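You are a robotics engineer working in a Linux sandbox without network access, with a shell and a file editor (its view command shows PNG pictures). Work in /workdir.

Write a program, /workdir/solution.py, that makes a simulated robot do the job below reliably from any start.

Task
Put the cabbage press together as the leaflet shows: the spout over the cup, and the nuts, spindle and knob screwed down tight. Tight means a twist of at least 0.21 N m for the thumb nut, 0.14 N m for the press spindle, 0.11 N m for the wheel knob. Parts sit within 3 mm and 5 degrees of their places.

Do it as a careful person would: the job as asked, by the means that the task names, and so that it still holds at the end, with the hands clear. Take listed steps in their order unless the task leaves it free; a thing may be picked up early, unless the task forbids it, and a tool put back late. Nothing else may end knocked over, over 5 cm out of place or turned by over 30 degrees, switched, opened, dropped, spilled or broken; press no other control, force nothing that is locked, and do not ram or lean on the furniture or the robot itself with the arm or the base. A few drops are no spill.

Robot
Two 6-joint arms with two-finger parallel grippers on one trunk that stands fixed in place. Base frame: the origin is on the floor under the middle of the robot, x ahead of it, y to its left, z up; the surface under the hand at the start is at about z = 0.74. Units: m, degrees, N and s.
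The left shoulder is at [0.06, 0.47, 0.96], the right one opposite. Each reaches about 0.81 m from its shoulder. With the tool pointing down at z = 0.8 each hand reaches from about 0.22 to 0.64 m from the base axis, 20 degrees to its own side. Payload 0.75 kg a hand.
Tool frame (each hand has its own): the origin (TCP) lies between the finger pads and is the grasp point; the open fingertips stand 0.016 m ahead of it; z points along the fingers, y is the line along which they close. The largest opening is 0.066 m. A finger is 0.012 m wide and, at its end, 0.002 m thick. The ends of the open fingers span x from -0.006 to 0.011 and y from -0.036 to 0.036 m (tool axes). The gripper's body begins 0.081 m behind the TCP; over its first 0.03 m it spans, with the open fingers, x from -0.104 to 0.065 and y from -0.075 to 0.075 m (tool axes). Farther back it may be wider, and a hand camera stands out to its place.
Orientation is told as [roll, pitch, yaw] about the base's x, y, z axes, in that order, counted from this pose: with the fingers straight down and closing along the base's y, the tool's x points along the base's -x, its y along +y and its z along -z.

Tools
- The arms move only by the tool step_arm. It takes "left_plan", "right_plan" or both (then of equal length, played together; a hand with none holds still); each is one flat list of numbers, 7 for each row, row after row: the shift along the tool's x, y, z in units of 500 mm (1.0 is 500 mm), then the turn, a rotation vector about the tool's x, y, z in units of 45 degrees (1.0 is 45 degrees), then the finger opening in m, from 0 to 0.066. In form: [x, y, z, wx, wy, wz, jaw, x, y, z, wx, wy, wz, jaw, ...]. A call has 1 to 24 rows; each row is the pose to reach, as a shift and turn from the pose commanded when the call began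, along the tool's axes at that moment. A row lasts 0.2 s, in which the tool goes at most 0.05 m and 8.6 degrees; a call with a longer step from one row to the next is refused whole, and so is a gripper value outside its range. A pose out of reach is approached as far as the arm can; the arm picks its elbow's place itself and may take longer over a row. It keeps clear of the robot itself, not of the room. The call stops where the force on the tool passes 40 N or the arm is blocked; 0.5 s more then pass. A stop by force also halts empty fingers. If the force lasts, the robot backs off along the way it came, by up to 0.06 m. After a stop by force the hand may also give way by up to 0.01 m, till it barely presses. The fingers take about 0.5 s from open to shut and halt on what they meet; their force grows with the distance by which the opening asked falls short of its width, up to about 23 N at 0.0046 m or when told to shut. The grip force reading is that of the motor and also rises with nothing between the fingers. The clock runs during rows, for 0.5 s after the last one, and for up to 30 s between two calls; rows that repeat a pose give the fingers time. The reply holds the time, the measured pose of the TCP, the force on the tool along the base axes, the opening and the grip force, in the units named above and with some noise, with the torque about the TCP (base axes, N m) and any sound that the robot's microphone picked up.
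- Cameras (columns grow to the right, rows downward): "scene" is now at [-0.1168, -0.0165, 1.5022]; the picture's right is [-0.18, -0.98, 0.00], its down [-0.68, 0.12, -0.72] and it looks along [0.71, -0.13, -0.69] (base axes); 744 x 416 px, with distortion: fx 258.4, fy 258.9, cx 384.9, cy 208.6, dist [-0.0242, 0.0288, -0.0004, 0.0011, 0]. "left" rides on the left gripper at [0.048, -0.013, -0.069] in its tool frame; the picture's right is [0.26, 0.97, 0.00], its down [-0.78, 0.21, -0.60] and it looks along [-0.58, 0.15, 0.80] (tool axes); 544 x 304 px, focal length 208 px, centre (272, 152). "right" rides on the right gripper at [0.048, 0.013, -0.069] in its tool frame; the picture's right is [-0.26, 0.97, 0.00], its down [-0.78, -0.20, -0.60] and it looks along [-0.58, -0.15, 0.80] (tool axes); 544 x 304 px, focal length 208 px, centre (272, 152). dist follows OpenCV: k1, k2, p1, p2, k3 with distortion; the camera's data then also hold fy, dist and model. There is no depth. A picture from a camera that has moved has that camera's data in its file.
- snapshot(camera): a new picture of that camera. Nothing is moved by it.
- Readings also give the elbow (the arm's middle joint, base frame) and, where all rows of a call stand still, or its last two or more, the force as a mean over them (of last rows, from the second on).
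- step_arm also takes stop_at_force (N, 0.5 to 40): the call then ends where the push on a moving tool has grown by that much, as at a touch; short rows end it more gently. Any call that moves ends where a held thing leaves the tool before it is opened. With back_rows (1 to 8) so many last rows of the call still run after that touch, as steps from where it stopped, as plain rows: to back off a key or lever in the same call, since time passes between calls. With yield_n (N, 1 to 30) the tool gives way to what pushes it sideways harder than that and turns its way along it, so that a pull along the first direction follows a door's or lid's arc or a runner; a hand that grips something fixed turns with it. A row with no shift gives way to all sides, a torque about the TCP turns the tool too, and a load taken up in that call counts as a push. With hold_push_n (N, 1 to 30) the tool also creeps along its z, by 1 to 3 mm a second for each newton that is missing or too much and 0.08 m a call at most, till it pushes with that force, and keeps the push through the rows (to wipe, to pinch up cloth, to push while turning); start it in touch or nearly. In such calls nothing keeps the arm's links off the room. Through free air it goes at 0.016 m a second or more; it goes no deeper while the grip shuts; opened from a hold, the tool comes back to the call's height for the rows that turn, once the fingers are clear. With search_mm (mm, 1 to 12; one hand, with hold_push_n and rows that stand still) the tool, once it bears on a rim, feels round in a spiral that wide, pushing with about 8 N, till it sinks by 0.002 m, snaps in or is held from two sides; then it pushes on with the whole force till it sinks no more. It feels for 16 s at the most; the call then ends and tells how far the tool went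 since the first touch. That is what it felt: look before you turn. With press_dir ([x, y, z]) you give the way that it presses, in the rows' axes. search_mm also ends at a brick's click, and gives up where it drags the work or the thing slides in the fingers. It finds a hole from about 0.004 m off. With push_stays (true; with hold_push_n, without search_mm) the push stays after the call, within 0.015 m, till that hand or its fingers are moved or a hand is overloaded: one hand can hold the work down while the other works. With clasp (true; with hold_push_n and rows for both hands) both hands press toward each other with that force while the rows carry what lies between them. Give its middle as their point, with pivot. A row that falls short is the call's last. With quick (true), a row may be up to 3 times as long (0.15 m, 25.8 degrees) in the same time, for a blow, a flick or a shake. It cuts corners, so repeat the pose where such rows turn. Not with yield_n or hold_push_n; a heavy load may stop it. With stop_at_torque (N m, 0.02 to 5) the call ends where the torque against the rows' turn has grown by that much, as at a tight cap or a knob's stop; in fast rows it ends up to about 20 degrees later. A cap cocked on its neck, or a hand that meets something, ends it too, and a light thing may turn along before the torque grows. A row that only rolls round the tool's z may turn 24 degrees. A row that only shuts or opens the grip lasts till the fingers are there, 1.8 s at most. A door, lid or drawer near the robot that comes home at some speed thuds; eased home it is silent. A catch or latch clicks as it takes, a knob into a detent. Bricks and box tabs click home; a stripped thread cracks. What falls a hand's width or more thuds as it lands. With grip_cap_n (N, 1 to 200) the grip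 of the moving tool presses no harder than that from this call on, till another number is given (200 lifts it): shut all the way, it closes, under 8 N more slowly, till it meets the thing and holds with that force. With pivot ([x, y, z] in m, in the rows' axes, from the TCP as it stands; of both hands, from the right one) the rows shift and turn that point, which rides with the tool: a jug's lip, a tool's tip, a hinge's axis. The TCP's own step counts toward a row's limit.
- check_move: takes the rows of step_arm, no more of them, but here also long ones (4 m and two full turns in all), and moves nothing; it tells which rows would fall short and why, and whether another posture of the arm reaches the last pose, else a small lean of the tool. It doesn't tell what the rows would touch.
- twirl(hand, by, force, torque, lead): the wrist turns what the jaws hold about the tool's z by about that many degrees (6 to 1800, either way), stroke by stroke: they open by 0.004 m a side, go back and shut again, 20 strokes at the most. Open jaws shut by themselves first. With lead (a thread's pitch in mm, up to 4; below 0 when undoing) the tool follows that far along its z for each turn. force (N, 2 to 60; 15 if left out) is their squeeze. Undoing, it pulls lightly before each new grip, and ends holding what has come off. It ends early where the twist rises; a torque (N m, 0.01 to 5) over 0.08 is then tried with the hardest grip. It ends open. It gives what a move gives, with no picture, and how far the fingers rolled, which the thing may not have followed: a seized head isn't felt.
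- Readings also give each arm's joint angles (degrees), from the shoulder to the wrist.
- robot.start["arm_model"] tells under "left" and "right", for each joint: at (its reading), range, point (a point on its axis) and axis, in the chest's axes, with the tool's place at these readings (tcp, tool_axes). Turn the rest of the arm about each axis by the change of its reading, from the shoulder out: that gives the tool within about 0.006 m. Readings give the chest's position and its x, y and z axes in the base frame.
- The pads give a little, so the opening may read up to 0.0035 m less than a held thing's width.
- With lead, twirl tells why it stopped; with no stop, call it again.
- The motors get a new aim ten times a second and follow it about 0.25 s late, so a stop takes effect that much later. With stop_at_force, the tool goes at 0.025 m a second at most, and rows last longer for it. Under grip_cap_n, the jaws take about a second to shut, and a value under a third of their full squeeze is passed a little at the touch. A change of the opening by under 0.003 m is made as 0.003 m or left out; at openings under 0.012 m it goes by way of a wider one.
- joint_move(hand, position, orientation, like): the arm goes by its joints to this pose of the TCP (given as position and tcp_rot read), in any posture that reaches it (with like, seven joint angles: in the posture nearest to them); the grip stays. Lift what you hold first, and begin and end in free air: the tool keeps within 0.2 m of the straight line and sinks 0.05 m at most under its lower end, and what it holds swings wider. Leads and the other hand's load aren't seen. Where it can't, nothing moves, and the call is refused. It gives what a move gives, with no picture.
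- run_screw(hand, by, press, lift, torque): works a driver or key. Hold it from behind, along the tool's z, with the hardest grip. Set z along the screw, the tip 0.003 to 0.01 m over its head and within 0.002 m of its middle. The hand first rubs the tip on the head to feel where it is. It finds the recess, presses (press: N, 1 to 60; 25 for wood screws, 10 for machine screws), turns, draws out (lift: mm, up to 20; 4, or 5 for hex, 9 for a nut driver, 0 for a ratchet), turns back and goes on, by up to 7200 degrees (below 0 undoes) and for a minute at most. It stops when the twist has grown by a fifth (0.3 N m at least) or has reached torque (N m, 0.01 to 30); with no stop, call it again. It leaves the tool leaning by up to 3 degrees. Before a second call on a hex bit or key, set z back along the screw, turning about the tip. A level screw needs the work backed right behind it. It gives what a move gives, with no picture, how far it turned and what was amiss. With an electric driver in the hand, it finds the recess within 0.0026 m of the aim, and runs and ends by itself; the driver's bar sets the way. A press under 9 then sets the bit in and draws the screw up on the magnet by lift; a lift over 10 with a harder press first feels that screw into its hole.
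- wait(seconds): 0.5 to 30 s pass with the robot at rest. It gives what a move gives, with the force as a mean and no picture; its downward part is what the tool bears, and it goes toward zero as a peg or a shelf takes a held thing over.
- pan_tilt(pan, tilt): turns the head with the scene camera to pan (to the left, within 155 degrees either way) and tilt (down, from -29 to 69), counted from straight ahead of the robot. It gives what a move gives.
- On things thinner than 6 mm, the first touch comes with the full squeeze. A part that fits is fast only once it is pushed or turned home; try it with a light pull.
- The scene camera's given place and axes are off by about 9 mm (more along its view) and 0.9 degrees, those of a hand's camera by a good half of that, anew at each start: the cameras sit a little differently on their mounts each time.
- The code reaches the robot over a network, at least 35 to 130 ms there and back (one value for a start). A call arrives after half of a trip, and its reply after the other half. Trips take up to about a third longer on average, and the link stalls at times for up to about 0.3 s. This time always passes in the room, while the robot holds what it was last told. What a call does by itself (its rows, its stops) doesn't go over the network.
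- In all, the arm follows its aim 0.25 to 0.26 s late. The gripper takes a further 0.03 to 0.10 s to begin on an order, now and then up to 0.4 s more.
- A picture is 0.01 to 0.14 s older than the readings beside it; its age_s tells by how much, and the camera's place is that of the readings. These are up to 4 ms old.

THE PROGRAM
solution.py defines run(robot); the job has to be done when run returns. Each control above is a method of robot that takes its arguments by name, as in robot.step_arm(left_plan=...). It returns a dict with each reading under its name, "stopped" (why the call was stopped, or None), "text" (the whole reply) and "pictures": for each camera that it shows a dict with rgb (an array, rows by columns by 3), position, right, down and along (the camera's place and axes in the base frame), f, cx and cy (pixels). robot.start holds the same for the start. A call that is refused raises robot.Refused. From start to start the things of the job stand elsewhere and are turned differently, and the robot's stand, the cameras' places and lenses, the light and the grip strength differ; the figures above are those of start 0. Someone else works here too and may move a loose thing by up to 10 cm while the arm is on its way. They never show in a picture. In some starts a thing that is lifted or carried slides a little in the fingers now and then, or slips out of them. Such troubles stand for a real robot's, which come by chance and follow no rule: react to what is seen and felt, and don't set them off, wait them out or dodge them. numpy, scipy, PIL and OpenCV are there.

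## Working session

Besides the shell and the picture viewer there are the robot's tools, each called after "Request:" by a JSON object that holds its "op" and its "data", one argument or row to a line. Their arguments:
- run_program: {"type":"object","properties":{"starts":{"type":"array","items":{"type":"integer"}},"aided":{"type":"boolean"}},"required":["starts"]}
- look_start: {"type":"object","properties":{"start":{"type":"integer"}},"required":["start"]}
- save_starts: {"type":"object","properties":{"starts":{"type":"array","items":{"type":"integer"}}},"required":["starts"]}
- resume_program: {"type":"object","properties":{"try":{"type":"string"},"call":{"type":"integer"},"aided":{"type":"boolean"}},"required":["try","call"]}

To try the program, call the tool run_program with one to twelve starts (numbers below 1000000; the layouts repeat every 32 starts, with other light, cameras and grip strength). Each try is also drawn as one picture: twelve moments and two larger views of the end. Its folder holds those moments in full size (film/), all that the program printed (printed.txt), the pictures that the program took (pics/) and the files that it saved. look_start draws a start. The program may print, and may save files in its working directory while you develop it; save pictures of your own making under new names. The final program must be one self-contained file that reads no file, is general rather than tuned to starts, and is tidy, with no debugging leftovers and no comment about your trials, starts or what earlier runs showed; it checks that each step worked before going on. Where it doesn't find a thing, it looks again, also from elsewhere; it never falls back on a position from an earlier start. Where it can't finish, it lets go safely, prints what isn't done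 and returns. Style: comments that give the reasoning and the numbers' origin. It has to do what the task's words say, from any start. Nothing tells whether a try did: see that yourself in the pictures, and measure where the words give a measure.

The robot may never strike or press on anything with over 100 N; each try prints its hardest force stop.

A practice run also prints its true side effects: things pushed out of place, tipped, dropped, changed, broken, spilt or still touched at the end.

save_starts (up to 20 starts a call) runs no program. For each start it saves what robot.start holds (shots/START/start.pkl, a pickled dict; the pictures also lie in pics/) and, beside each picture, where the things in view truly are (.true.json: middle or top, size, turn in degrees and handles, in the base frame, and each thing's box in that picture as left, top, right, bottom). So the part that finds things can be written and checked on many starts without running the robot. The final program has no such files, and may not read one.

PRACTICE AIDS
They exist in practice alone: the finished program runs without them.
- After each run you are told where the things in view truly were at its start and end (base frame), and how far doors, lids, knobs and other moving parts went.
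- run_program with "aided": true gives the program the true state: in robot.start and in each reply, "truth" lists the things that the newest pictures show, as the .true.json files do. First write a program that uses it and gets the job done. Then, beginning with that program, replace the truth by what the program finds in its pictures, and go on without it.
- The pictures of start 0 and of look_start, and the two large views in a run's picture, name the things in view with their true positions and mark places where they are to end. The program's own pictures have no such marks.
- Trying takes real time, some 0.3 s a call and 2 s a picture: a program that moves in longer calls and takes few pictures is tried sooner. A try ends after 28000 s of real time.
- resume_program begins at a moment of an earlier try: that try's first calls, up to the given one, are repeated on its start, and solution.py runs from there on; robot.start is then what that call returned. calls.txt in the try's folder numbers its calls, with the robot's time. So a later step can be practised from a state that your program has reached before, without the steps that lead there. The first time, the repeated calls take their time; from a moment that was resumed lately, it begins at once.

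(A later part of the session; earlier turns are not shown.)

```bash
cd /workdir; ls; wc -l src/*.py; cat solution.py; ls runs | tail -5; tail -60 runs/063_start233/log.txt
```

```text
bak
crop.py
dev
geo.pkl
kin0.py
lst.py
mounts.pkl
pics
runs
shots
solution.py
src
start0
v
views.pkl
   217 src/a_geometry.py
    84 src/b_chain.py
   212 src/c_pictures.py
   109 src/d_shapes.py
   179 src/e_world.py
   107 src/f_sight.py
   166 src/g2_plans.py
   356 src/g3_bench.py
    64 src/g_room.py
   267 src/h_arms.py
   131 src/i_eyes.py
   313 src/j_skills.py
   125 src/k_screws.py
   403 src/m_search.py
   195 src/n_job.py
  2928 total
import sys; sys.path[:0]=['/workdir/dev','/workdir/src']
from rec import *
from n_job import *
def run(robot):
    job=resume(robot,'062_start233',809)
    home=job.bench.home
    def back():
        job.troubles=0
        job.persist(job.take_back, job.away); truth_of('base'); print('at', job.world.at('base')[:3,3].round(3), round(yaw_of(job.world.at('base'))/DEG,1),'goal',job.bench.home[:3,3].round(3))
    back()
    for p in ((0.45,0.10),(0.55,0.14),(0.40,-0.04),(0.54,0.11),(0.46,-0.12)):
        job.bench.home=pose((*p,TABLE),home[:3,:3]); back()
062_start236
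062_start237
062_start238
062_start239
063_start233
        fit plunger: out of sight
        fit wheel: ok  q=0.67 n=43 sur=1 step=[-0.2 -0.3 -0.2  0.3 -0.1  0. ]
        fit beam: ok  q=0.43 n=56 sur=0 step=[-0.   0.   0.   0.1 -0.   0.1]
        fit knob: out of sight
        fit cup: ok  q=0.67 n=55 sur=1 step=[ 0.   0.2 -0.2 -0.  -0.1 -0.1]
        fit pan: ok  q=1.21 n=83 sur=0 step=[ 0.1  0.  -0.  -0.   0.   0. ]
        fit basket: ok  q=0.59 n=22 sur=0 step=[-0. -0. -0. -0. -0. -0.]
        fit sleeve right: out of sight
        fit sleeve left: ok  q=0.99 n=97 sur=1 step=[ 0.3 -0.   0.  -0.  -0.1 -0.2]
        fit spindle: out of sight
travel right [ 0.418 -0.162  0.849] spare 3.7 rows 20
      #1208 t=2093.9  R n=24 p=[ 331.2 -225.6  943.3] F=[0.4, -2.1, 3.5] w=35.6/0.0   
      #1209 t=2095.7  R n=6 p=[ 417.9 -162.7  850.7] F=[-5.7, -4.8, 2.7] w=35.6/0.1   
      #1210 picture right
        fit base: ok  q=0.69 n=103 sur=6 step=[ 0.5  0.8 -0.8 -0.2 -0.6  0.3]
        fit nut right: ok  q=0.47 n=60 sur=3 step=[-1.  -0.2  0.3 -0.1 -0.1 -0.2]
        fit nut left: out of sight
        fit plunger: out of sight
        fit wheel: ok  q=0.51 n=46 sur=1 step=[-0.1 -0.   0.  -0.2 -0.   0. ]
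        fit beam: ok  q=0.60 n=64 sur=1 step=[-0.2 -0.2  0.   0.1 -0.1 -0.1]
        fit knob: ok  q=0.47 n=25 sur=1 step=[-0.2 -0.1  0.1  0.  -0.1  0. ]
        fit cup: ok  q=0.90 n=55 sur=1 step=[-0.2 -0.1  0.1  0.  -0.  -0. ]
        fit pan: ok  q=0.84 n=111 sur=1 step=[ 0.1 -0.   0.  -0.   0.  -0.1]
        fit basket: ok  q=0.62 n=53 sur=0 step=[ 0.1 -0.1  0.   0.   0.1 -0. ]
        fit sleeve right: ok  q=1.12 n=81 sur=1 step=[ 0.2 -0.1  0.   0.1 -0.   0.1]
        fit sleeve left: out of sight
        fit spindle: out of sight
   settle left [ -0.6 -27.7 -26.9] 0.6 [0.1 0.1 0.1 0.  0. ] [0.8 0.6 0.8 1.5 1. ]
      #1211 t=2098.0  L n=4 p=[422.   40.  811.2] F=[-7.5, 5.7, 4.2] w=35.6/0.0   
   settle left [-0.4 -0.5  0. ] 0.1 [ 0.   0.1  0.1 -0.   0. ] [0.9 0.6 0.8 1.5 1. ]
   settle right [  1.9  28.9 -30.3] 0.4 [ 0.1  0.3 -0.   0.1 -0.1] [1.5 0.9 1.3 1.1 1.8]
      #1212 t=2099.5  R n=4 p=[ 420.4 -133.1  819.8] F=[-5.6, -4.3, 3.5] w=35.6/0.0   
   settle right [ 0.2 -0.3  1. ] 0.4 [ 0.1  0.2  0.1  0.5 -0.1] [1.5 0.8 1.2 1.3 1.8]
      #1213 t=2100.5  L n=1 p=[422.4  39.8 811.2] F=[-5.7, 5.9, 3.9] w=18.8/32.8 R n=1 p=[ 420.7 -132.7  819.7] F=[-2.7, -5.9, 7.4] w=18.8/32.9   
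      #1214 t=2102.8  L n=8 p=[422.2  39.6 811. ] F=[-6.7, 14.6, -2.3] w=18.8/33.2 R n=8 p=[ 420.8 -133.1  819.7] F=[-6.3, 7.6, -2.9] w=18.8/33.3   
   SLID 0 3 [[0.2, 0.2], [-0.1, 0.4]] [[4.0, -14.0, 6.0], [8.0, -8.0, 6.0]]
      #1215 t=2104.5  L n=5 p=[422.   24.9 813.3] F=[2.4, 0.2, 1.8] w=14.9/33.5 R n=5 p=[ 420.6 -134.5  819.7] F=[-1.7, -1.6, 1.5] w=18.8/33.2  STOP stopped in row 5 (left hand): the force on the tool passed its limit at 42 N (the readings are from after the stop); the commanded pose is now the measured one stopped in row 5 (left hand): the force on the tool passed its limit at 42 N (the readings are from after the stop); the commanded pose is now the measured one
   SLID 1 3 [[11.8, -6.5], [11.5, -19.6]] [[4.0, -14.0, 6.0], [8.0, -8.0, 6.0]]
      #1216 t=2105.4  L n=1 p=[421.9  24.8 813.3] F=[4.5, -0.9, -4.5] w=14.9/33.1 R n=1 p=[ 420.6 -134.5  819.8] F=[2.4, -0.8, -2.6] w=18.8/33.0   
      #1217 t=2106.4  L n=1 p=[424.7  24.6 815.3] F=[5.5, -2.7, -5.5] w=35.6/0.1 R n=1 p=[ 422.  -133.9  820.6] F=[0.9, 1.0, -3.3] w=35.6/0.2   
      #1218 t=2107.9  L n=4 p=[427.4  51.6 847.5] F=[9.7, -6.8, -4.6] w=35.6/0.0   
      #1219 t=2109.3  R n=4 p=[ 420.8 -162.6  852.8] F=[6.4, 4.0, -6.6] w=35.6/0.1   
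TROUBLE sliding the press: stopped in row 5 (left hand): the force on the tool passed its limit at 42 N (the readings are from after the stop); the commanded pose is now the measured one
        TRUTH juice cup [0.342, -0.044, 0.765] yaw -106.0 tilt 1 [0.752, 0.779] 
        TRUTH juice pan [0.412, -0.043, 0.794] yaw -103.0 tilt 1 [0.778, 0.811] 
        TRUTH slatted press basket [0.421, -0.044, 0.82] yaw 28.0 tilt 1 [0.788, 0.853] 
        TRUTH press plunger [0.423, -0.044, 0.827] yaw -169.0 tilt 1 [0.794, 0.86] 
        TRUTH column sleeve [0.421, 0.04, 0.814] yaw -130.0 tilt 1 [0.753, 0.874] 
        TRUTH column sleeve [0.42, -0.13, 0.814] yaw -60.0 tilt 1 [0.753, 0.874] 
        TRUTH cross beam [0.42, -0.044, 0.882] yaw -90.0 tilt 1 [0.874, 0.89] 
        TRUTH hand wheel [0.419, -0.044, 0.923] yaw -161.0 tilt 1 [0.915, 0.931] 
        TRUTH thumb nut [0.419, -0.13, 0.898] yaw 73.0 tilt 1 [0.89, 0.905] 
        TRUTH thumb nut [0.419, 0.04, 0.898] yaw -161.0 tilt 1 [0.89, 0.905] 
        TRUTH press spindle [0.42, -0.044, 0.901] yaw 0.0 tilt 1 [0.86, 0.942] 
        TRUTH wheel knob [0.419, -0.044, 0.942] yaw 122.0 tilt 1 [0.93, 0.954] 
        TRUTH press base [0.395, -0.045, 0.822] yaw -90.0 tilt 1 [0.738, 0.907] 
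        TRUTH peg board [0.65, -0.295, 0.758] yaw -107.0 tilt 0 [0.74, 0.776] 
        TRUTH red dip pot [0.67, 0.42, 0.762] yaw -90.0 tilt 0 [0.74, 0.784] 
        TRUTH press leaflet [0.87, -0.022, 0.873] yaw -93.0 tilt 0 [0.74, 1.005] 
        TRUTH press base [0.395, -0.045, 0.822] yaw -90.0 tilt 1 [0.738, 0.907] 
```

```bash
cd /workdir; cat src/g3_bench.py
```

```text
from g2_plans import *

# ----------------------------------------------------------------------------
# Where the press stands while it is built. A nut can be spun only with the fingers upright, and no arm
# reaches far like that. So the press is slid toward the robot, and back to its place at the end;
# parts that lie in its way are laid aside first.
# ----------------------------------------------------------------------------

# In the leaflet's order: where a part's foot comes to rest, in mm from the pedestal's foot; the yaws that
# it may have there, in degrees (None: any); how many mm above that it meets its guide; and how far from
# a shoulder, in m, the hand can still put it there. A screw comes to rest on the start of its thread.
Seat = namedtuple('Seat', 'place yaws entry reach')
SEATS = {'cup': Seat((-77.5, 0, 13.8), None, 4.5, 0.71), 'pan': Seat((0, 0, 40), (180,), 6, 0.72),
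         'basket': Seat((0, 0, 50), None, 5, 0.72), 'plunger': Seat((0, 0, 55), None, 57, 0.67),
         'sleeve right': Seat((0, -ROD_Y, 14), None, 153, 0.705), 'sleeve left': Seat((0, ROD_Y, 14), None, 153, 0.705),
         'beam': Seat((0, 0, 135), (90, -90), 32, 0.68),
         'nut left': Seat((0, ROD_Y, 158), None, 9, 0.70), 'nut right': Seat((0, -ROD_Y, 158), None, 9, 0.70),
         'spindle': Seat((0, 0, 151), None, 0, 0.70), 'wheel': Seat((0, 0, 176), None, 26, 0.68),
         'knob': Seat((0, 0, 198.5), None, 4, 0.70)}
HOVER = 0.025                            # a part arrives this far over its guide
UPRIGHT_REACH = dict(nut=0.563, spindle=0.563, knob=0.552)       # by the arm's lengths, less 1 cm
POST_REACH = 0.77                        # for the nearly level hand that holds a rod
POST_OPENING = 0.036
# The prices of sliding the press once, and of laying a part aside: more where it may tip, roll or swing.
SLIDE = 1.0
RELAY = dict(dict.fromkeys(HOLDS, 1.8), nut=1.2, knob=1.2, beam=2.5, spindle=2.0, sleeve=8.0, board=np.inf, leaflet=np.inf)
Action = namedtuple('Action', 'what name how spots', defaults=[None])
NEAR_HOME = 0.03                         # the task allows 5 cm


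def first_of(options):
    return next((option for option in options if option), None)


def seats(name, base):
    seat = SEATS[name]
    return base @ np.array([pose(np.multiply(seat.place, MM), about(2, yaw * DEG)) for yaw in seat.yaws or range(0, 360, 15)])


def seat_stop(world, name, others=None):
    others = others or standing_parts(world, name)
    return Stop(world, name, seats(name, others['base']), SEATS[name].entry * MM + HOVER, others=others)


def loose_parts(world):
    return [name for name in standing_parts(world, 'base') if world.parents[name] is None]


def topples(world, name):
    """Off its peg a sleeve stands badly, so it is laid aside only where there is no other way."""
    return kind_of(name) == 'sleeve' and lean_of(world.at(name)) < 20 * DEG


def post_of(hand, base):
    return carry(base, np.array([0, ROD_Y * MM if hand == 'left' else -ROD_Y * MM, 0]))


def off_plate(points):
    """How far points, given in the base's frame, lie beside its plate; below 0 they are over it."""
    plate = SHAPES['base'][0]
    out = np.maximum(plate.low[:2] - points[..., :2], points[..., :2] - plate.high[:2])
    return np.linalg.norm(np.maximum(out, 0), axis=-1) + np.minimum(out.max(-1), 0)


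def restings(name, T):
    """The poses over the origin in which a part that now has pose T may be laid on the table, the better first.

    A long part that lies stays so; a squat one that is upside down is righted by way of its side.
    """
    kind = kind_of(name)
    if kind not in ON_SIDE or lean_of(T) < 20 * DEG:
        return [standing(0, 0)]
    return [standing(0, 0)] * (kind in SQUAT and bool(lean_of(T) < 130 * DEG)) + [lying(kind, ON_SIDE[kind])]


class Bench:
    """The part of the table that the kit lies on; front is the x of the table's near edge."""

    def __init__(self, world, front):
        self.world, self.home, self.relays = world, world.at('base'), dict.fromkeys(SEATS, 0)
        self.barred, self.stuck, self.unfit = [], set(), []        # places, parts and (part, place) that proved no good
        kit = np.vstack([self.skin(name) for name in standing_parts(world, 'leaflet')])
        self.low, self.high = np.array([front, kit[:, 1].min()]), kit[:, :2].max(0)

    def skin(self, name):
        return moved(self.world.at(name), SKIN[kind_of(name)])[:, :3]

    def places(self):
        """Where the pedestal might stand, with the plate all on the table; the first is where it does."""
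        xs = np.arange(self.low[0] + 0.118, self.home[0, 3] + NEAR_HOME, 0.01)
        grid = np.array([(x, y, TABLE) for x in xs for y in np.arange(-0.16, 0.2, 0.01)])
        held = np.all([range_to(hand, grid + post_of(hand, self.home) - self.home[:3, 3]) < POST_REACH for hand in HANDS], 0)
        for place in [self.world.at('base')[:3, 3], *self.barred]:
            held &= np.linalg.norm(grid - place, axis=1) > 0.016
        return np.vstack([self.world.at('base')[:3, 3], grid[held]])

    def in_way(self, name, places, margin=0.014):
        """Whether the plate comes too near to a part on its way to each of the places."""
        base, skin = self.world.at('base'), self.skin(name)
        outline = carry(inverse(base), np.c_[cv2.convexHull(skin[:, :2].astype(np.float32))[:, 0]] @ np.eye(2, 3))
        outline = np.vstack([np.linspace(a, b, 6) for a, b in zip(outline, np.roll(outline, 1, 0))])
        shifts = (places - base[:3, 3]) @ base[:3, :3]
        gap = np.min([off_plate(outline - share * shifts[:, None]).min(1) for share in np.linspace(0.1, 1, 7)], 0)
        return gap < min(margin, off_plate(outline).min() - 2 * MM)

    def efforts(self, name, places):
        """The price of building a part in with the press at each place: from where it lies, and once laid aside."""
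        points, reach = places + self.home[:3, :3] @ np.multiply(SEATS[name].place, MM), SEATS[name].reach
        points[0] = seats(name, self.world.at('base'))[0, :3, 3]
        slack = np.where(np.arange(len(places)) == 0, 0.008, 0)        # the press ends a little off the place aimed at
        far = np.array([range_to(hand, points) for hand in HANDS]) - slack
        price = np.where(far < reach, 1.8 * np.clip(1 - (reach - far) / 0.1, 0, 1) ** 3, np.inf)
        if kind_of(name) in UPRIGHT_REACH:
            price = price + np.where(far.min(0) < UPRIGHT_REACH[kind_of(name)], 0, np.inf)
        for place in (place for part, place in self.unfit if part == name):
            price[:, np.linalg.norm(places - place, axis=1) < 0.03 - slack] = np.inf
        ranges = np.array([range_to(hand, self.world.at(name)[:3, 3]) for hand in HANDS])
        beyond = ranges > max(0.72, ranges.min())        # such a hand gets the part only by way of the other one
        return (price + RELAY[kind_of(name)] * beyond[:, None]).min(0), price.min(0)

    def plan(self, names):
        """The cheapest places for the press while these parts go in, one for each: (price, places).

        A state of the search is the place and the set of parts laid aside so far.
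        """
        places, loose = self.places(), loose_parts(self.world)
        hits = np.array([self.in_way(name, places) for name in loose])
        blockers = [frozenset(name for name, hit in zip(loose, column) if hit) for column in hits.T]
        states = {(0, frozenset()): (0.0, [])}
        for k, name in enumerate(names):
            direct, relayed = self.efforts(name, places)
            cheapest = {aside: (price, way) for (_, aside), (price, way) in sorted(states.items(), key=lambda s: -s[1][0])}
            options = list(states.items())
            for aside, (price, way) in cheapest.items():
                for p in np.flatnonzero(np.isfinite(relayed[1:])) + 1:
                    more = blockers[p].difference(names[:k], aside)
                    toll = SLIDE + 2 * size(places[p] - places[way[-1] if way else 0]) + sum(RELAY[kind_of(n)] for n in more)
                    if more & self.stuck:                # later on there may be room for it
                        toll += 3 if way else np.inf
                    options.append(((p, aside | more), (price + toll, way)))
            states = {}
            for (p, aside), (price, way) in options:
                price += (relayed if name in aside else direct)[p]
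                if price < states.get((p, aside), (np.inf,))[0]:
                    states[p, aside] = price, way + [p]
        away = np.linalg.norm(places - self.home[:3, 3], axis=1) > NEAR_HOME
        price, way = min(((price + SLIDE * away[p], way) for (p, _), (price, way) in states.items()), default=(np.inf, []))
        return price, [None if p == 0 else pose(places[p], self.home[:3, :3]) for p in way]

    def hold(self, hand, goal):
        """How a hand holds its rod, low down, while the press slides to a goal: its poses, and the loose parts in its way."""
        world, start = self.world, self.world.at('base')
        path = np.linspace(post_of(hand, start), post_of(hand, goal), 5)
        aside, tilt, height = (a.reshape(-1, 1) for a in np.meshgrid(
            np.arange(-40, 41, 10) * DEG, np.arange(45, 86, 5) * DEG, np.arange(50, 91, 10) * MM))
        axes = aimed(heading_to(hand, path) + aside, tilt)
        T = pose(path + height[..., None] * EZ - 2 * MM * axes[..., 2], axes)
        T = np.concatenate([T[:, :1] @ pose(-BACK_OFF * EZ), T, T[:, -1:] @ pose(-BACK_OFF * EZ)], 1)
        cost = 0.3 * strain(hand, T).max(1) + ((height[:, 0] - 0.05) / 0.04) ** 2        # a high grip would tip the press
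        cost += 1.5 * (1 - (axes[:, 2, :, 1] @ unit(path[-1] - path[0])) ** 2)          # pulled along the pads, a rod may slip out
        parts = standing_parts(world)
        press = Room(world, hand, {name: parts.pop(name) for name in list(parts) if 'base' in (name, world.parents[name])})
        best = np.inf, None, []
        for k in np.argsort(cost):
            if cost[k] >= best[0]:
                break
            balls = arm_cloud(hand, joints_for(hand, T[k])[0], POST_OPENING)
            gap = press.gaps(balls - np.c_[path[[0, 0, 1, 2, 3, 4, 4]] - path[0], np.zeros(7)][:, None]).min()
            if gap > 3 * MM:
                near = [name for name in parts if Room(world, hand, {name: parts[name]}, floor=False).gaps(balls).min() < 8 * MM]
                price = cost[k] + np.exp(-gap / (4 * MM)) + sum(np.inf if name in self.stuck else RELAY[kind_of(name)] for name in near)
                best = min(best, (price, T[k, 1:-1], near), key=lambda option: option[0])
        return best[1:]

    def aside_stop(self, name, bases, rest):
        """The free spots for a part, clear of the plate wherever it is going to stand; rest is its pose at the origin."""
        world, kind, here = self.world, kind_of(name), self.world.at(name)
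        middle = middle_of(name, rest) * [1, 1, 0]
        first, near = self.low + 0.045, np.arange(-0.06, 0.061, 0.015)        # the middle stays well inside the table's edges
        spots = [(x, y) for x in np.arange(first[0], self.high[0], 0.03) for y in np.arange(first[1], self.high[1], 0.03)]
        spots += [spot for spot in carry(here, MIDDLE[kind])[:2] + [(x, y) for x in near for y in near] if (spot > first).all()]
        poses = np.array([pose((*spot, 0), about(2, yaw_of(here) + turn * DEG)) @ shifted(rest, -middle)
                          for spot in spots for turn in range(0, 360, 30)])
        balls = moved(poses, SKIN[kind][::1 + len(SKIN[kind]) // 60])
        gap = np.minimum(Room(world, None, standing_parts(world, name), floor=False).gaps(balls), balls[..., 0].min(1) - self.low[0])
        gap = np.minimum(gap, 0.02 + (self.high - balls[..., :2]).min((1, 2)))
        for a, b in zip(bases, bases[1:]):
            for share in np.linspace(0, 1, 5):
                gap = np.minimum(gap, off_plate(carry(inverse(nudged(a, share * step_between(a, b))), balls[..., :3])).min(1) - 5 * MM)
        prices = 1.5 * np.linalg.norm(poses[:, :2, 3] - here[:2, 3], axis=1) + 3 * np.exp(-gap / 0.012)
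        return Stop(world, name, poses[gap > 0.016], prices=prices[gap > 0.016])

    def foreseen(self, name, later):
        """The other parts' poses when this one's turn comes; later tells where the press stands for each, in order."""
        world, base, others = self.world, later[name], standing_parts(self.world, name)
        others.update({other: base @ world.poses[other] for other in others if world.parents[other] == 'base'}, base=base)
        others.update({other: seats(other, base)[0] for other in list(later)[:list(later).index(name)]})
        return others

    def hemmed_in(self, name, later, gone=None):
        """Whether no hand will get at the part when its turn comes, even with another one gone."""
        others = {other: T for other, T in self.foreseen(name, later).items() if other != gone}
        stop = Stop(self.world, name, self.world.at(name), others=others)
        return best_move(stop, stop) is None

    def covers(self, name):
        """Whether the part lies on another one, which would lift it along."""
        room = Room(self.world, None, {name: self.world.at(name)}, floor=False)
        return any(room.gaps(moved(shifted(self.world.at(other), height * EZ), SKIN[kind_of(other)] * [1, 1, 1, 0])) < -1 * MM
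                   for other in loose_parts(self.world) if other != name and other in SEATS for height in (0.008, 0.015, 0.022))

    def relay(self, name, later, needed, via=(), desperate=False):
        """The action that lays a part aside where it can be taken up well for its seat, or None.

        Unless the relay is needed for that, any free spot does in the end. The press may first go via other poses.
        """
        bases = [self.world.at('base'), *via, *islice(later.values(), list(later).index(name) + 1)]
        stops = (self.aside_stop(name, bases, rest) for rest in restings(name, self.world.at(name)) if self.relays[name] < 5)
        return first_of(self.relay_to(spots, self.foreseen(name, later), needed, desperate) for spots in stops if len(spots.poses))

    def relay_to(self, spots, others, needed, desperate):
        world, name = self.world, spots.name
        grips, seat, onward = GRIPS[kind_of(name)], seat_stop(world, name, others), np.inf
        for hand in HANDS:
            second = seat.strains(hand, grips.poses) + grips.prices
            usable = np.flatnonzero(np.isfinite(second.min(0)) & (grips.prices < MAKESHIFT))
            second = [second[:, j].min() + seat.crowding(hand, second[:, j].argmin(), grips.poses[j], grips.widths[j]) for j in usable]
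            onward = np.minimum(onward, (spots.strains(hand, grips.poses[usable]) + second).min(1, initial=np.inf))
        spots.prices += onward if needed else np.minimum(onward, 8)
        source, options, prices = Stop(world, name, world.at(name)), [], spots.prices.copy()
        for _ in range(6):
            move = best_move(source, spots, desperate)
            if move is None:
                break
            after = best_move(Stop(world, name, move.goal, others=others), seat)
            options.append((min(after.cost if after else np.inf, 2 * MAKESHIFT), move))
            if options[-1][0] < MAKESHIFT:
                break
            spots.prices[np.linalg.norm(spots.poses[:, :3, 3] - move.goal[:3, 3], axis=1) < 0.04] = np.inf
        cost, move = min(options, key=lambda option: option[0], default=(np.inf, None))
        if move is None or needed and cost >= 2 * MAKESHIFT:
            return None
        spots.prices = prices + 3 * (spots.poses != move.goal).any((1, 2))        # the others are for a part that shifts in the hand
        return Action('relay', name, move, spots)

    def toward(self, goal, later):
        """The next action in sliding the press to a goal, or None if that proves no good."""
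        here = self.world.at('base')
        way = step_between(here, goal)
        for share in (1, 0.6, 0.35) if size(way[:3]) > 0.1 else (1,):        # one grip may not serve for a long way
            stage = nudged(here, share * way)
            holds = {hand: self.hold(hand, stage) for hand in HANDS}
            held = all(poses is not None for poses, _ in holds.values())
            if held:
                break
        blockers = [name for name in loose_parts(self.world) if self.in_way(name, goal[None, :3, 3])[0]]
        blockers += [name for _, near in holds.values() for name in near]
        if not held or set(blockers) - set(later):
            self.barred.append(goal[:3, 3])
            return None
        if not blockers:
            return Action('slide', 'base', (stage, {hand: poses for hand, (poses, _) in holds.items()}))
        action = first_of(self.relay(name, later, False, [goal]) for name in blockers)
        if action is None:
            self.stuck.update(blockers)
        return action

    def detour(self, name, later):
        """The next action in sliding the press to where it leaves a hand room to take a part, or None."""
        places, tried = self.places()[1:], []
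        prices = 2 * np.linalg.norm(places - self.world.at('base')[:3, 3], axis=1)
        prices += sum(np.where(self.in_way(other, places), RELAY[kind_of(other)], 0) for other in loose_parts(self.world))
        for place in places[np.argsort(prices)[:np.isfinite(prices).sum()]]:
            if all(size(place - other) > 0.03 for other in [self.world.at('base')[:3, 3], *tried]):
                tried.append(place)
                goal = pose(place, self.home[:3, :3])
                action = None if self.hemmed_in(name, {name: goal}) else self.toward(goal, later)
                if action:
                    return action
        return None

    def make_room(self, name, later):
        """The action that takes away a neighbour which keeps the hands from a part, or None."""
        near = [other for other in later if other != name and size((self.world.at(other) - self.world.at(name))[:2, 3]) < 0.22]
        return first_of(self.relay(other, later, False) for other in near if not self.hemmed_in(name, later, other))

    def rescue(self, later):
        """The action that gets a part out of a bad place while it can still be done, or None."""
        places = np.array([base[:3, 3] for base in later.values()])
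        for k, name in enumerate(later):
            action = kind_of(name) in ON_SIDE and self.covers(name) and self.relay(name, later, False)
            if not action and not self.in_way(name, places[:k + 1]).any() and self.hemmed_in(name, later):
                action = self.relay(name, later, True)
                if not action and k == 0:
                    action = self.make_room(name, later) or self.detour(name, later) or self.relay(name, later, False, desperate=True)
            if action:
                return action
        return None

    def refusals(self, name):
        return sum(part == name for part, _ in self.unfit)

    def put(self, name, later):
        """The action that puts a part in, or first lays it where it is easier to take; else None."""
        move = best_move(Stop(self.world, name, self.world.at(name)), seat_stop(self.world, name))
        awkward = move is None or move.cost > MAKESHIFT and not self.relays[name]
        if topples(self.world, name):
            awkward = move is None and self.refusals(name) >= 2
        return awkward and self.relay(name, later, True) or move and Action('put', name, move)

    def choose_twin(self, name):
        """A fallen part fits several poses alike; take it to lie in the one from which it is moved on most easily."""
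        world, T = self.world, self.world.at(name)
        if kind_of(name) == 'sleeve' and lean_of(T) > 20 * DEG:
            twins, target = [T, end_for_end(T, MIDDLE['sleeve'][2])], seat_stop(world, name)
        elif kind_of(name) in SQUAT and lean_of(T) > 130 * DEG:
            twins = T @ pose(axes=about(2, np.arange(0, 180, 30) * DEG))
            target = self.aside_stop(name, [world.at('base')] * 2, *restings(name, T))
        else:
            return
        moves = [best_move(Stop(world, name, twin), target) if len(target.poses) else None for twin in twins]
        world.recast(name, twins[np.argmin([move.cost if move else np.inf for move in moves])])

    def next_action(self, names):
        """What to do next so that these parts get into the press: a slide, a relay or the putting in of the first."""
        for name in names:
            self.choose_twin(name)
        sleeves = {name for name in names if topples(self.world, name)}
        return first_of(self.action_for(names, stuck) for stuck in [sleeves, set()][:1 + bool(sleeves)])

    def action_for(self, names, stuck):
        """The same, with some parts that are not to be laid aside for a slide."""
        here, self.barred, self.stuck = self.world.at('base'), [], stuck
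        swapped = [{'nut left': 'nut right', 'nut right': 'nut left'}.get(name, name) for name in names]
        orders = [names, swapped] if {*names} == {*swapped} else [names]
        for _ in range(20):
            (_, way), order = min(((self.plan(order), order) for order in orders), key=lambda option: option[0][0])
            if not way:
                break
            name, later = order[0], {name: here if T is None else T for name, T in zip(order, way)}
            action = self.rescue(later) or (self.put(name, later) if way[0] is None else self.toward(way[0], later))
            if action:
                return action
            if way[0] is None:
                if self.refusals(name) >= 3:
                    break
                self.unfit.append((name, here[:3, 3]))
        return None

    def way_home(self, names):
        """The next action in taking the press back, as near as it can go, if need be round a corner; these parts are still loose."""
        here, self.stuck = self.world.at('base'), set()
        away = here[:3, 3] - self.home[:3, 3]
        offsets = [short * about(2, aside * DEG) @ unit(away) for aside in (0, 50, -50, 100, -100) for short in (0.01, 0.02, NEAR_HOME)]
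        offsets += [corner for corner in (away * EX, away * EY) if size(away - corner) > 0.02]
        return first_of(self.toward(shifted(self.home, offset), dict.fromkeys(names, here)) for offset in offsets)
```

```bash
cd /workdir; cat src/h_arms.py; sed -n '/^class Sliding/,$p' src/j_skills.py
```

```text
from g3_bench import *

# ----------------------------------------------------------------------------
# Moving the arms. Poses are true poses; the joint offsets are taken out on the way to the robot.
# ----------------------------------------------------------------------------

# Measured as command less reading over many moves: the arm's weight bends each joint by this much
# for each metre of its lever, and friction holds it behind by a fixed angle and a share of that bend.
GIVE = np.array([0, 2.2, 2.05, 8, 6, 0]) * DEG
SOFTNESS = np.array([0.62, 0.24, 0.21, 0.9, 0.67, 0.9]) * DEG          # and each N m of torque by this much
FRICTION, LOADED_FRICTION = np.array([0.29, 0.11, 0.14, 0.12, 0.12, 0.5]) * DEG, 0.55
MOST_LEAD = 6 * DEG                      # a joint that lags by much more counts as blocked
# The heavier parts, in units of the arm's weight, which is about 9 N.
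WEIGHT = dict(beam=0.5, pan=0.3, sleeve=0.15, plunger=0.15, basket=0.15, wheel=0.15, spindle=0.1)
PARK = {hand: pose((0.29, side * 0.40, 1.06), FINGERS_DOWN) for hand, side in zip(HANDS, (1, -1))}


class Trouble(Exception):
    """A step did not work out."""


def sag(hand, q, load):
    """How far the commands must lie off a posture to bear the arm, whose weight acts about 5 cm beyond the wrist, and a load."""
    *_, bent, tool = links(hand, q[..., None, :] + 1e-4 * np.eye(7, 6, -1))
    height = bent[..., 2, 3] + 0.05 * bent[..., 2, 2] + load * tool[..., 2, 3]
    return GIVE * (height[..., 1:] - height[..., :1]) / 1e-4


def lifted(hand, T, height, inward):
    """The joints for the pose raised to a height and drawn toward the shoulder, farther if reach asks for it."""
    way = unit((SHOULDER[hand] - T[:3, 3]) * [1, 1, 0])
    trials = shifted(T, max(height - T[2, 3], 0) * EZ + np.outer(inward + np.arange(0, 0.1, 0.005), way))
    q, spare = joints_for(hand, trials)
    return np.clip(q[np.argmax(spare > 4 * MM)], JOINT_LOW, JOINT_HIGH)


def paced(hand, corners):
    """Postures for the rows along a joint path: rounded at its corners and slow at both ends."""
    fine = np.vstack([np.linspace(a, b, 60, endpoint=False) for a, b in zip(corners, corners[1:])] + [corners[-1:]])
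    T = tool_at(hand, fine)
    shift = np.linalg.norm(np.diff(T[:, :3, 3], axis=0), axis=1)
    swing = np.arccos(np.clip((np.einsum('nij,nij->n', T[1:, :3, :3], T[:-1, :3, :3]) - 1) / 2, -1, 1))
    gone = np.r_[0, np.cumsum(shift)]
    stride = np.minimum(0.044, 0.014 + 0.4 * np.minimum(gone, gone[-1] - gone))[1:]
    clock = np.r_[0, np.cumsum(np.maximum(shift / stride, swing / (7.8 * DEG)) + 1e-9)]
    ticks = np.linspace(0, clock[-1], int(np.ceil(clock[-1])) + 1)
    q = np.stack([np.interp(ticks, clock, joint) for joint in fine.T], -1)
    q[1:-1] = (q[:-2] + 2 * q[1:-1] + q[2:]) / 4
    return q


class Arms:
    def __init__(self, robot, world):
        self.robot, self.world, self.reading = robot, world, robot.start
        self.bias, self.roughness = ({hand: np.full(6, first) for hand in HANDS} for first in (0.0, 1.0))
        self.aim = {hand: self.command(hand, world.joints[hand]) for hand in HANDS}   # as last commanded
        self.jaw, self.adrift = dict.fromkeys(HANDS, WIDE), set(HANDS)

    def call(self, control, **arguments):
        self.reading = getattr(self.robot, control)(**arguments)
        self.world.update(self.reading)
        note_call(self, control, arguments)  #dev
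        return self.reading

    def reading_for(self, hand, T):
        """What the joints read when the tool truly lies at T."""
        return joints_for(hand, nudged(T, -self.world.slop[hand]))[0] - self.world.offsets[hand]

    def sag(self, hand, q):
        return sag(hand, q, WEIGHT.get(kind_of(self.world.held(hand) or 'nothing'), 0)) + self.bias[hand]

    def friction(self, hand, q):
        return self.roughness[hand] * (FRICTION + LOADED_FRICTION * np.abs(self.sag(hand, q) - self.bias[hand]))

    def command(self, hand, q, lead=0):
        """The pose to command so that the joints read q, with their commands ahead of them by lead."""
        return tool_at(hand, q + self.sag(hand, q) + lead)

    def play(self, tracks, **options):
        """Command a list of poses for one hand or both; returns why it was stopped, or None."""
        for first in range(0, len(next(iter(tracks.values()))), 24):
            plans = {}
            for hand, track in tracks.items():
                steps = [inverse(self.aim[hand]) @ T for T in track[first:first + 24]]
                rows = [[*S[:3, 3] / 0.5, *turn_of(S) / (45 * DEG), self.jaw[hand]] for S in steps]
                plans[hand + '_plan'] = np.ravel(rows).tolist()
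            reading = self.call('step_arm', **plans, **options)
            stopped = reading['stopped'] or ('out of reach' if 'out of reach' in reading['text'] else None)
            for hand, track in tracks.items():
                self.aim[hand] = track[first:first + 24][-1]
                if stopped or 'hold_push_n' in options:
                    self.lose_aim(hand)
                if stopped and 'left the tool' in stopped and self.world.held(hand):
                    self.world.drop(self.world.held(hand))
            note_aim(self)  #dev
            if stopped:
                return stopped
        return None

    def lose_aim(self, hand):
        """The robot has changed the commanded pose by itself, so that it is only roughly known."""
        reset = 'the measured one' in self.reading['text']
        self.aim[hand] = read_pose(self.reading, hand) if reset else self.command(hand, self.world.joints[hand])
        self.adrift.add(hand)

    def regain_aim(self, hand):
        """Rows count from the commanded pose, so it has to be known: a joint move on the spot sets it."""
        if hand in self.adrift:
            self.aim[hand] = T = self.command(hand, self.world.joints[hand])
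            self.call('joint_move', hand=hand, position=T[:3, 3].tolist(), like=list(self.reading[hand + '_joint angles']),
                      orientation=Rotation.from_matrix(T[:3, :3] @ FINGERS_DOWN).as_euler('xyz', degrees=True).tolist())
            self.adrift.remove(hand)

    def line(self, hand, goal, stride=0.04, count=1, start=None):
        """Poses on the straight way from the commanded one to a goal."""
        start = self.aim[hand] if start is None else start
        step = step_between(start, goal)
        count = int(np.ceil(max(size(step[:3]) / stride, size(step[3:]) / (7 * DEG), count)))
        return [nudged(start, step * (k + 1) / count) for k in range(count)]

    def grip(self, hand, opening, **options):
        self.jaw[hand] = float(np.clip(opening, 0, WIDE))
        self.play({hand: [self.aim[hand]]}, **options)

    def load(self, hand):
        name = self.world.held(hand)
        return None if name is None else moved(self.world.poses[name], SKIN[kind_of(name)])

    def cloud(self, hand):
        return arm_cloud(hand, self.world.posture(hand), self.world.opening[hand], self.load(hand))

    def route(self, hand, goal, other):
        """Postures on a free way to the goal: direct if there is room, else over the top."""
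        room, here = Room(self.world, hand, other=other), self.world.at(hand)
        first, last = self.world.posture(hand), joints_for(hand, goal)[0]
        opening = max(self.world.opening[hand], self.jaw[hand])
        ways = [[first, last]] + [[first, lifted(hand, here, z, inward), lifted(hand, goal, z, inward), last]
                                  for inward in (0, 0.07, 0.15) for z in (0.84, 0.89, 0.94, 0.99, 1.04, 1.09, 1.14)]
        best = -np.inf, None
        for q in sorted((paced(hand, way) for way in ways), key=len):
            fine = np.stack([q[:-1], (q[:-1] + q[1:]) / 2], 1).reshape(-1, 6)
            fine = np.vstack([fine, q[-1:]])
            gaps, places = room.gaps(arm_cloud(hand, fine, opening, self.load(hand))), tool_at(hand, fine)[:, :3, 3]
            # Under way the arm cuts corners and wants 2 cm; near the ends it has what the ends have.
            away = [np.linalg.norm(places - places[k], axis=1) for k in (0, -1)]
            wanted = np.minimum(np.minimum(gaps[0] + 0.15 * away[0], max(gaps[-1], 0) + 0.15 * away[1]) - 2 * MM, 0.02)
            best = max(best, (float((gaps - wanted).min()), q), key=lambda pair: pair[0])
            if best[0] >= 0:
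                break
        return best

    def travel(self, hand, goal):
        """Go to a pose through free air; the other arm is parked first if it is in the way."""
        other = OTHER[hand]
        self.regain_aim(hand)
        spare, q = self.route(hand, goal, self.cloud(other))
        if goal is not PARK[hand] and not self.world.held(other):
            near = Room(self.world, hand, {}, self.cloud(other), floor=False)
            if near.around(goal, self.jaw[hand], self.load(hand)) < 0.03 or spare < min(self.route(hand, goal, None)[0], 0):
                self.travel(other, PARK[other])
                spare, q = self.route(hand, goal, self.cloud(other))
        note('travel', hand, goal[:3, 3], 'spare', round(spare / MM, 1), 'rows', len(q))  #dev
        if spare < -8 * MM:
            raise Trouble(f'no free way for the {hand} arm')
        q, track = np.vstack([q[:-1] - self.world.offsets[hand], self.reading_for(hand, goal)]), []
        ways = np.tanh(np.diff(q, axis=0) / (0.2 * DEG))
        for T in self.command(hand, q[1:], self.friction(hand, q[1:]) * ways):
            track += self.line(hand, T, 0.049, start=track[-1] if track else None)
        stopped = self.play({hand: track})
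        if stopped:
            raise Trouble(f'the {hand} arm was stopped: {stopped}')
        self.learn(hand, ways[-1])

    def lead(self, hand):
        """How far the joints' commands now lie ahead of them, beyond what is reckoned with."""
        q = self.world.joints[hand]
        return joints_for(hand, self.aim[hand])[0] - self.sag(hand, q) - q

    def learn(self, hand, way):
        """After a move through free air, the lead that was not foreseen corrects the sag and the friction."""
        lead, friction = self.lead(hand), self.friction(hand, self.world.joints[hand])
        way = np.where(np.abs(way) > 0.9, np.sign(way), np.sign(lead) * (np.abs(lead) > friction))
        excess = np.abs(way) * lead - way * friction
        self.bias[hand] = np.clip(self.bias[hand] + 0.55 * excess, -2 * DEG, 2 * DEG)
        self.roughness[hand] = np.clip(self.roughness[hand] * (1 + 0.2 * np.clip(way * excess / friction, -1, 1)), 0.6, 1.8)

    def urge(self, hand, change):
        """The lead for that change. Joints that are to stay get little, so that their friction holds them."""
        friction = self.friction(hand, self.world.joints[hand])
        return np.where(np.abs(change) > 0.05 * DEG, np.sign(change) * friction, np.clip(self.lead(hand), -0.4 * friction, 0.4 * friction))

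    def straight(self, hand, goal, stride):
        """The commands for a straight way to a near pose."""
        q, end = self.world.joints[hand], self.reading_for(hand, goal)
        lead = self.urge(hand, end - q)
        track = self.line(hand, self.command(hand, end, lead), stride, start=self.command(hand, q, lead))
        return self.line(hand, track[0], 0.049) + track[1:]

    def glide(self, hand, goal, stride=0.012, free=False, **options):
        """Go straight to a near pose; free tells that nothing is touched there."""
        before = self.world.joints[hand]
        stopped = self.play({hand: self.straight(hand, goal, stride)}, **options)
        if free and stopped:
            raise Trouble(f'the {hand} hand was stopped: {stopped}')
        if free:
            self.learn(hand, np.tanh((self.world.joints[hand] - before) / (0.25 * DEG)))
        return stopped

    def relax(self, *hands):
        """Command the arms to where they are, so that they push on nothing."""
        goals = {hand: self.command(hand, self.world.joints[hand]) for hand in hands}
        count = max(len(self.line(hand, goals[hand])) for hand in hands)
        self.play({hand: self.line(hand, goals[hand], count=count) for hand in hands})

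    def haul(self, goals, forces, way):
        """Lead both hands along a way to their goals, commanded so far ahead that each pulls with its force."""
        commands = {}
        for hand, T, force in zip(HANDS, goals, forces):
            q = self.reading_for(hand, T)
            J = jacobian(hand, q)
            turning = np.tanh(np.linalg.solve(J, np.r_[way, 0, 0, 0]) / 0.3)
            lead = self.friction(hand, q) * turning + SOFTNESS * (force @ J[:3])
            commands[hand] = self.command(hand, q, np.clip(lead, -MOST_LEAD, MOST_LEAD))
        count = max(len(self.line(hand, commands[hand], 0.006)) for hand in HANDS)
        return self.play({hand: self.line(hand, commands[hand], count=count) for hand in HANDS})

    def inch(self, hand, point, shifts, joints=(1, 1, 0, 0, 1, 0)):
        """Changes of only some joints that shift a point of the tool about that far. The elbow sticks most."""
        tool = self.world.at(hand)
        J = (passed_on(tool, pose(carry(tool, point))) @ jacobian(hand, self.world.posture(hand)))[:3] * joints
        return shifts @ np.linalg.solve(J @ J.T + 0.02 ** 2 * np.eye(3), J)

    def shift_joints(self, hand, change, stride=0.012, **options):
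        return self.glide(hand, nudged(tool_at(hand, self.world.posture(hand) + change), self.world.slop[hand]), stride, **options)

    def dip(self, hand, point, depth, **options):
        """Lower the tool by the shoulder alone. Near the shoulder's height that is straight down, and no other joint comes unstuck."""
        level = abs(carry(self.world.at(hand), point)[2] - SHOULDER[hand][2]) < 0.1
        return self.shift_joints(hand, self.inch(hand, point, -depth * EZ, (0, 1, 0, 0, not level, 0)), 0.004, **options)

    def wiggle(self, hand, point, middle, radius, press, guided):
        """Lead a point of the tool about a middle and back to it, while it bears on something by that overtravel.

        To find a guide it goes once round. In a guide it jams at the sides, so there it crosses the middle
        again and again while the wrist rocks.
        """
        angles = np.linspace(0, np.pi, 22) if guided else np.linspace(0, 2.5 * np.pi, 11)
        radii, rock = (radius * np.sin(3 * angles), 1.5 * DEG * np.sin(4 * angles)) if guided else (radius, 0 * angles)
        angles = angles + self.world.random.uniform(0, 2 * np.pi)
        figure = np.pad(np.c_[radii * np.cos(angles), radii * np.sin(angles), 0 * angles], ((0, 2), (0, 0)))
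        shifts = (middle - carry(self.world.at(hand), point)) * [1, 1, 0] + figure - press * EZ
        q = self.world.joints[hand] + self.inch(hand, point, shifts) + np.outer(np.r_[rock, 0, 0], np.eye(6)[5])
        ways = np.tanh((np.diff(q, axis=0, prepend=self.world.joints[hand][None]) + [0, 0.06 * DEG, 0, 0, 0, 0]) / (0.03 * DEG))
        return self.play({hand: list(self.command(hand, q, self.friction(hand, q) * ways))})

    def settle(self, hand, goal, point=np.zeros(3), across=1.3 * MM, upward=2.5 * MM, tries=4):
        """Work against the joints' friction till a point of the tool lies where the goal pose has it."""
        for attempt in range(tries + 1):
            tool = self.world.at(hand)
            miss, turned = carry(goal, point) - carry(tool, point), size(step_between(tool, goal)[3:])
            note('   settle', hand, (miss / MM).round(1), round(turned / DEG, 1), (self.bias[hand] / DEG).round(1)[:5], self.roughness[hand].round(1)[:5])  #dev
            if attempt == tries or size(miss[:2]) < across and abs(miss[2]) < upward and turned < 1.5 * DEG:
                return miss
            if abs(miss[2]) > 6 * MM or size(miss[:2]) > 3 * MM or turned > 1.5 * DEG:
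                self.glide(hand, goal, free=True)
            else:
                self.shift_joints(hand, self.inch(hand, point, miss), free=True)
class Sliding:
    """The press on its way to another place, with a hand on each rod; ways are the hands' poses along it."""

    def __init__(self, arms, eyes, goal, ways):
        self.arms, self.eyes, self.world, self.goal, self.ways = arms, eyes, arms.world, goal, ways
        self.start, self.held = self.world.at('base'), {}        # held: where each hand is, from the foot of its rod

    def take_hold(self):
        arms, world = self.arms, self.world
        for hand in HANDS:
            arms.jaw[hand] = POST_OPENING
            arms.travel(hand, self.ways[hand][0] @ pose(-BACK_OFF * EZ))
            if not self.eyes.look_at_press(hand):
                raise Trouble('the press is not where it was')
        planned, self.start = self.start, world.at('base')
        for hand in HANDS:
            grip = shifted(self.ways[hand][0], post_of(hand, self.start) - post_of(hand, planned))
            arms.settle(hand, grip, across=2.5 * MM, upward=5 * MM, tries=2)
        self.set_jaws(0)
        self.held = {hand: world.at(hand)[:3, 3] - post_of(hand, self.start) for hand in HANDS}

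    def set_jaws(self, opening):
        self.arms.jaw = dict.fromkeys(HANDS, opening)
        self.arms.play({hand: [self.arms.aim[hand]] for hand in HANDS})

    def pull(self, way):
        """The hands' forces. As read from the arms' bend, the bare base takes 11 N a hand, and each part 0.35 of
        its weight more. Once the nuts hold all together, the hands also bear some of the weight."""
        built = [kind_of(name) for name in self.world.parts() if self.world.parents[name] == 'base']
        lift = 6 * (built.count('nut') == 2)
        drag = (11 + 3.2 * sum(WEIGHT.get(kind, 0) for kind in built) - 0.6 * lift) * way
        couple = 0.2 * drag[1] * EX      # the plate's friction acts some 17 mm in front of the rods
        return np.array([drag + couple, drag - couple]) + lift * EZ

    def eased(self, forces, goals):
        """The forces with a squeeze along the rods' line that spares the harder pressed arm.

        An arm's first joint gives way at about 9 N m, and the pads slip along the fingers at about 20 N.
        """
        levers = np.array([(T[:3, 3] - SHOULDER[hand]) * [1, 1, 0] for hand, T in zip(HANDS, goals)])
        trials = forces + np.arange(-10, 11)[:, None, None] * np.array([EY, -EY])
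        twists, pushes = np.cross(levers, trials)[..., 2], (trials * levers).sum(-1) / np.linalg.norm(levers, axis=1)
        return trials[((twists / 9) ** 6 + (pushes / 20) ** 6).sum(1).argmin()]

    def pose_at(self, hand, share):
        """Where the hand is after that share of the way."""
        way = self.ways[hand]
        post = post_of(hand, nudged(self.start, share * step_between(self.start, self.goal)))
        return pose(post + self.held[hand], nudged(way[0], share * step_between(way[0], way[-1]))[:3, :3])

    def haul(self):
        """Take up the force on the spot, then go by stretches of 25 mm at most. A hand that lags behind pulls harder in the next."""
        way = (self.goal - self.start)[:3, 3] * [1, 1, 0]
        count, forces, trim = int(np.ceil(size(way) / 0.025)), self.pull(unit(way)), np.zeros(3)
        for stretch in range(count + 3):
            goals = [self.pose_at(hand, min(stretch / count, 1)) for hand in HANDS]
            stopped = self.arms.haul([shifted(T, trim) for T in goals], self.eased(forces, goals), unit(way))
            misses = np.array([(T - self.world.at(hand))[:3, 3] * [1, 1, 0] for hand, T in zip(HANDS, goals)])
            note('   SLID', stretch, count, (misses[:, :2] / MM).round(1).tolist(), self.eased(forces, goals).round().tolist())  #dev
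            if stopped or min(self.world.opening.values()) < 3.5 * MM:
                raise Trouble(f'sliding the press: {stopped or "a hand has lost its rod"}')
            if size(misses[0] - misses[1]) > 0.035:
                raise Trouble('the press turns instead of sliding')
            if 0 < stretch < count:
                misses[:, 1] = misses[:, 1].mean()               # the rods' distance cannot change
                forces += np.clip(0.2 * misses / MM, -2, 2)      # across its length an arm gives 5 mm for each N
            elif stretch and size(misses.mean(0)) < 4 * MM:
                break
            elif stretch:                                        # only its place is trimmed: turning it on the spot takes too much force
                trim += np.clip(misses.mean(0), -0.01, 0.01)

    def let_go(self):
        arms, world = self.arms, self.world
        arms.relax(*HANDS)
        left, right = (world.at(hand)[:3, 3] - self.held[hand] for hand in HANDS)
        now = standing(*(left + right)[:2] / 2, np.arctan2(*(left - right)[1::-1]) - np.pi / 2)
        world.loosen('base', doubt(np.array([5, 5, 0]), np.array([0, 0, 2.5])), step_between(self.start, now) * [1, 1, 0, 0, 0, 1])
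        self.set_jaws(POST_OPENING)
        for hand in HANDS:
            arms.glide(hand, world.at(hand) @ pose(-BACK_OFF * EZ))

    def run(self):
        self.take_hold()
        try:
            if min(self.world.opening.values()) < 3.5 * MM:
                raise Trouble('a hand has missed its rod')
            self.haul()
        finally:
            self.let_go()
        if not [name for hand in HANDS for name in self.eyes.look_at_press(hand)]:
            raise Trouble('the press is not where the hands left it')
```

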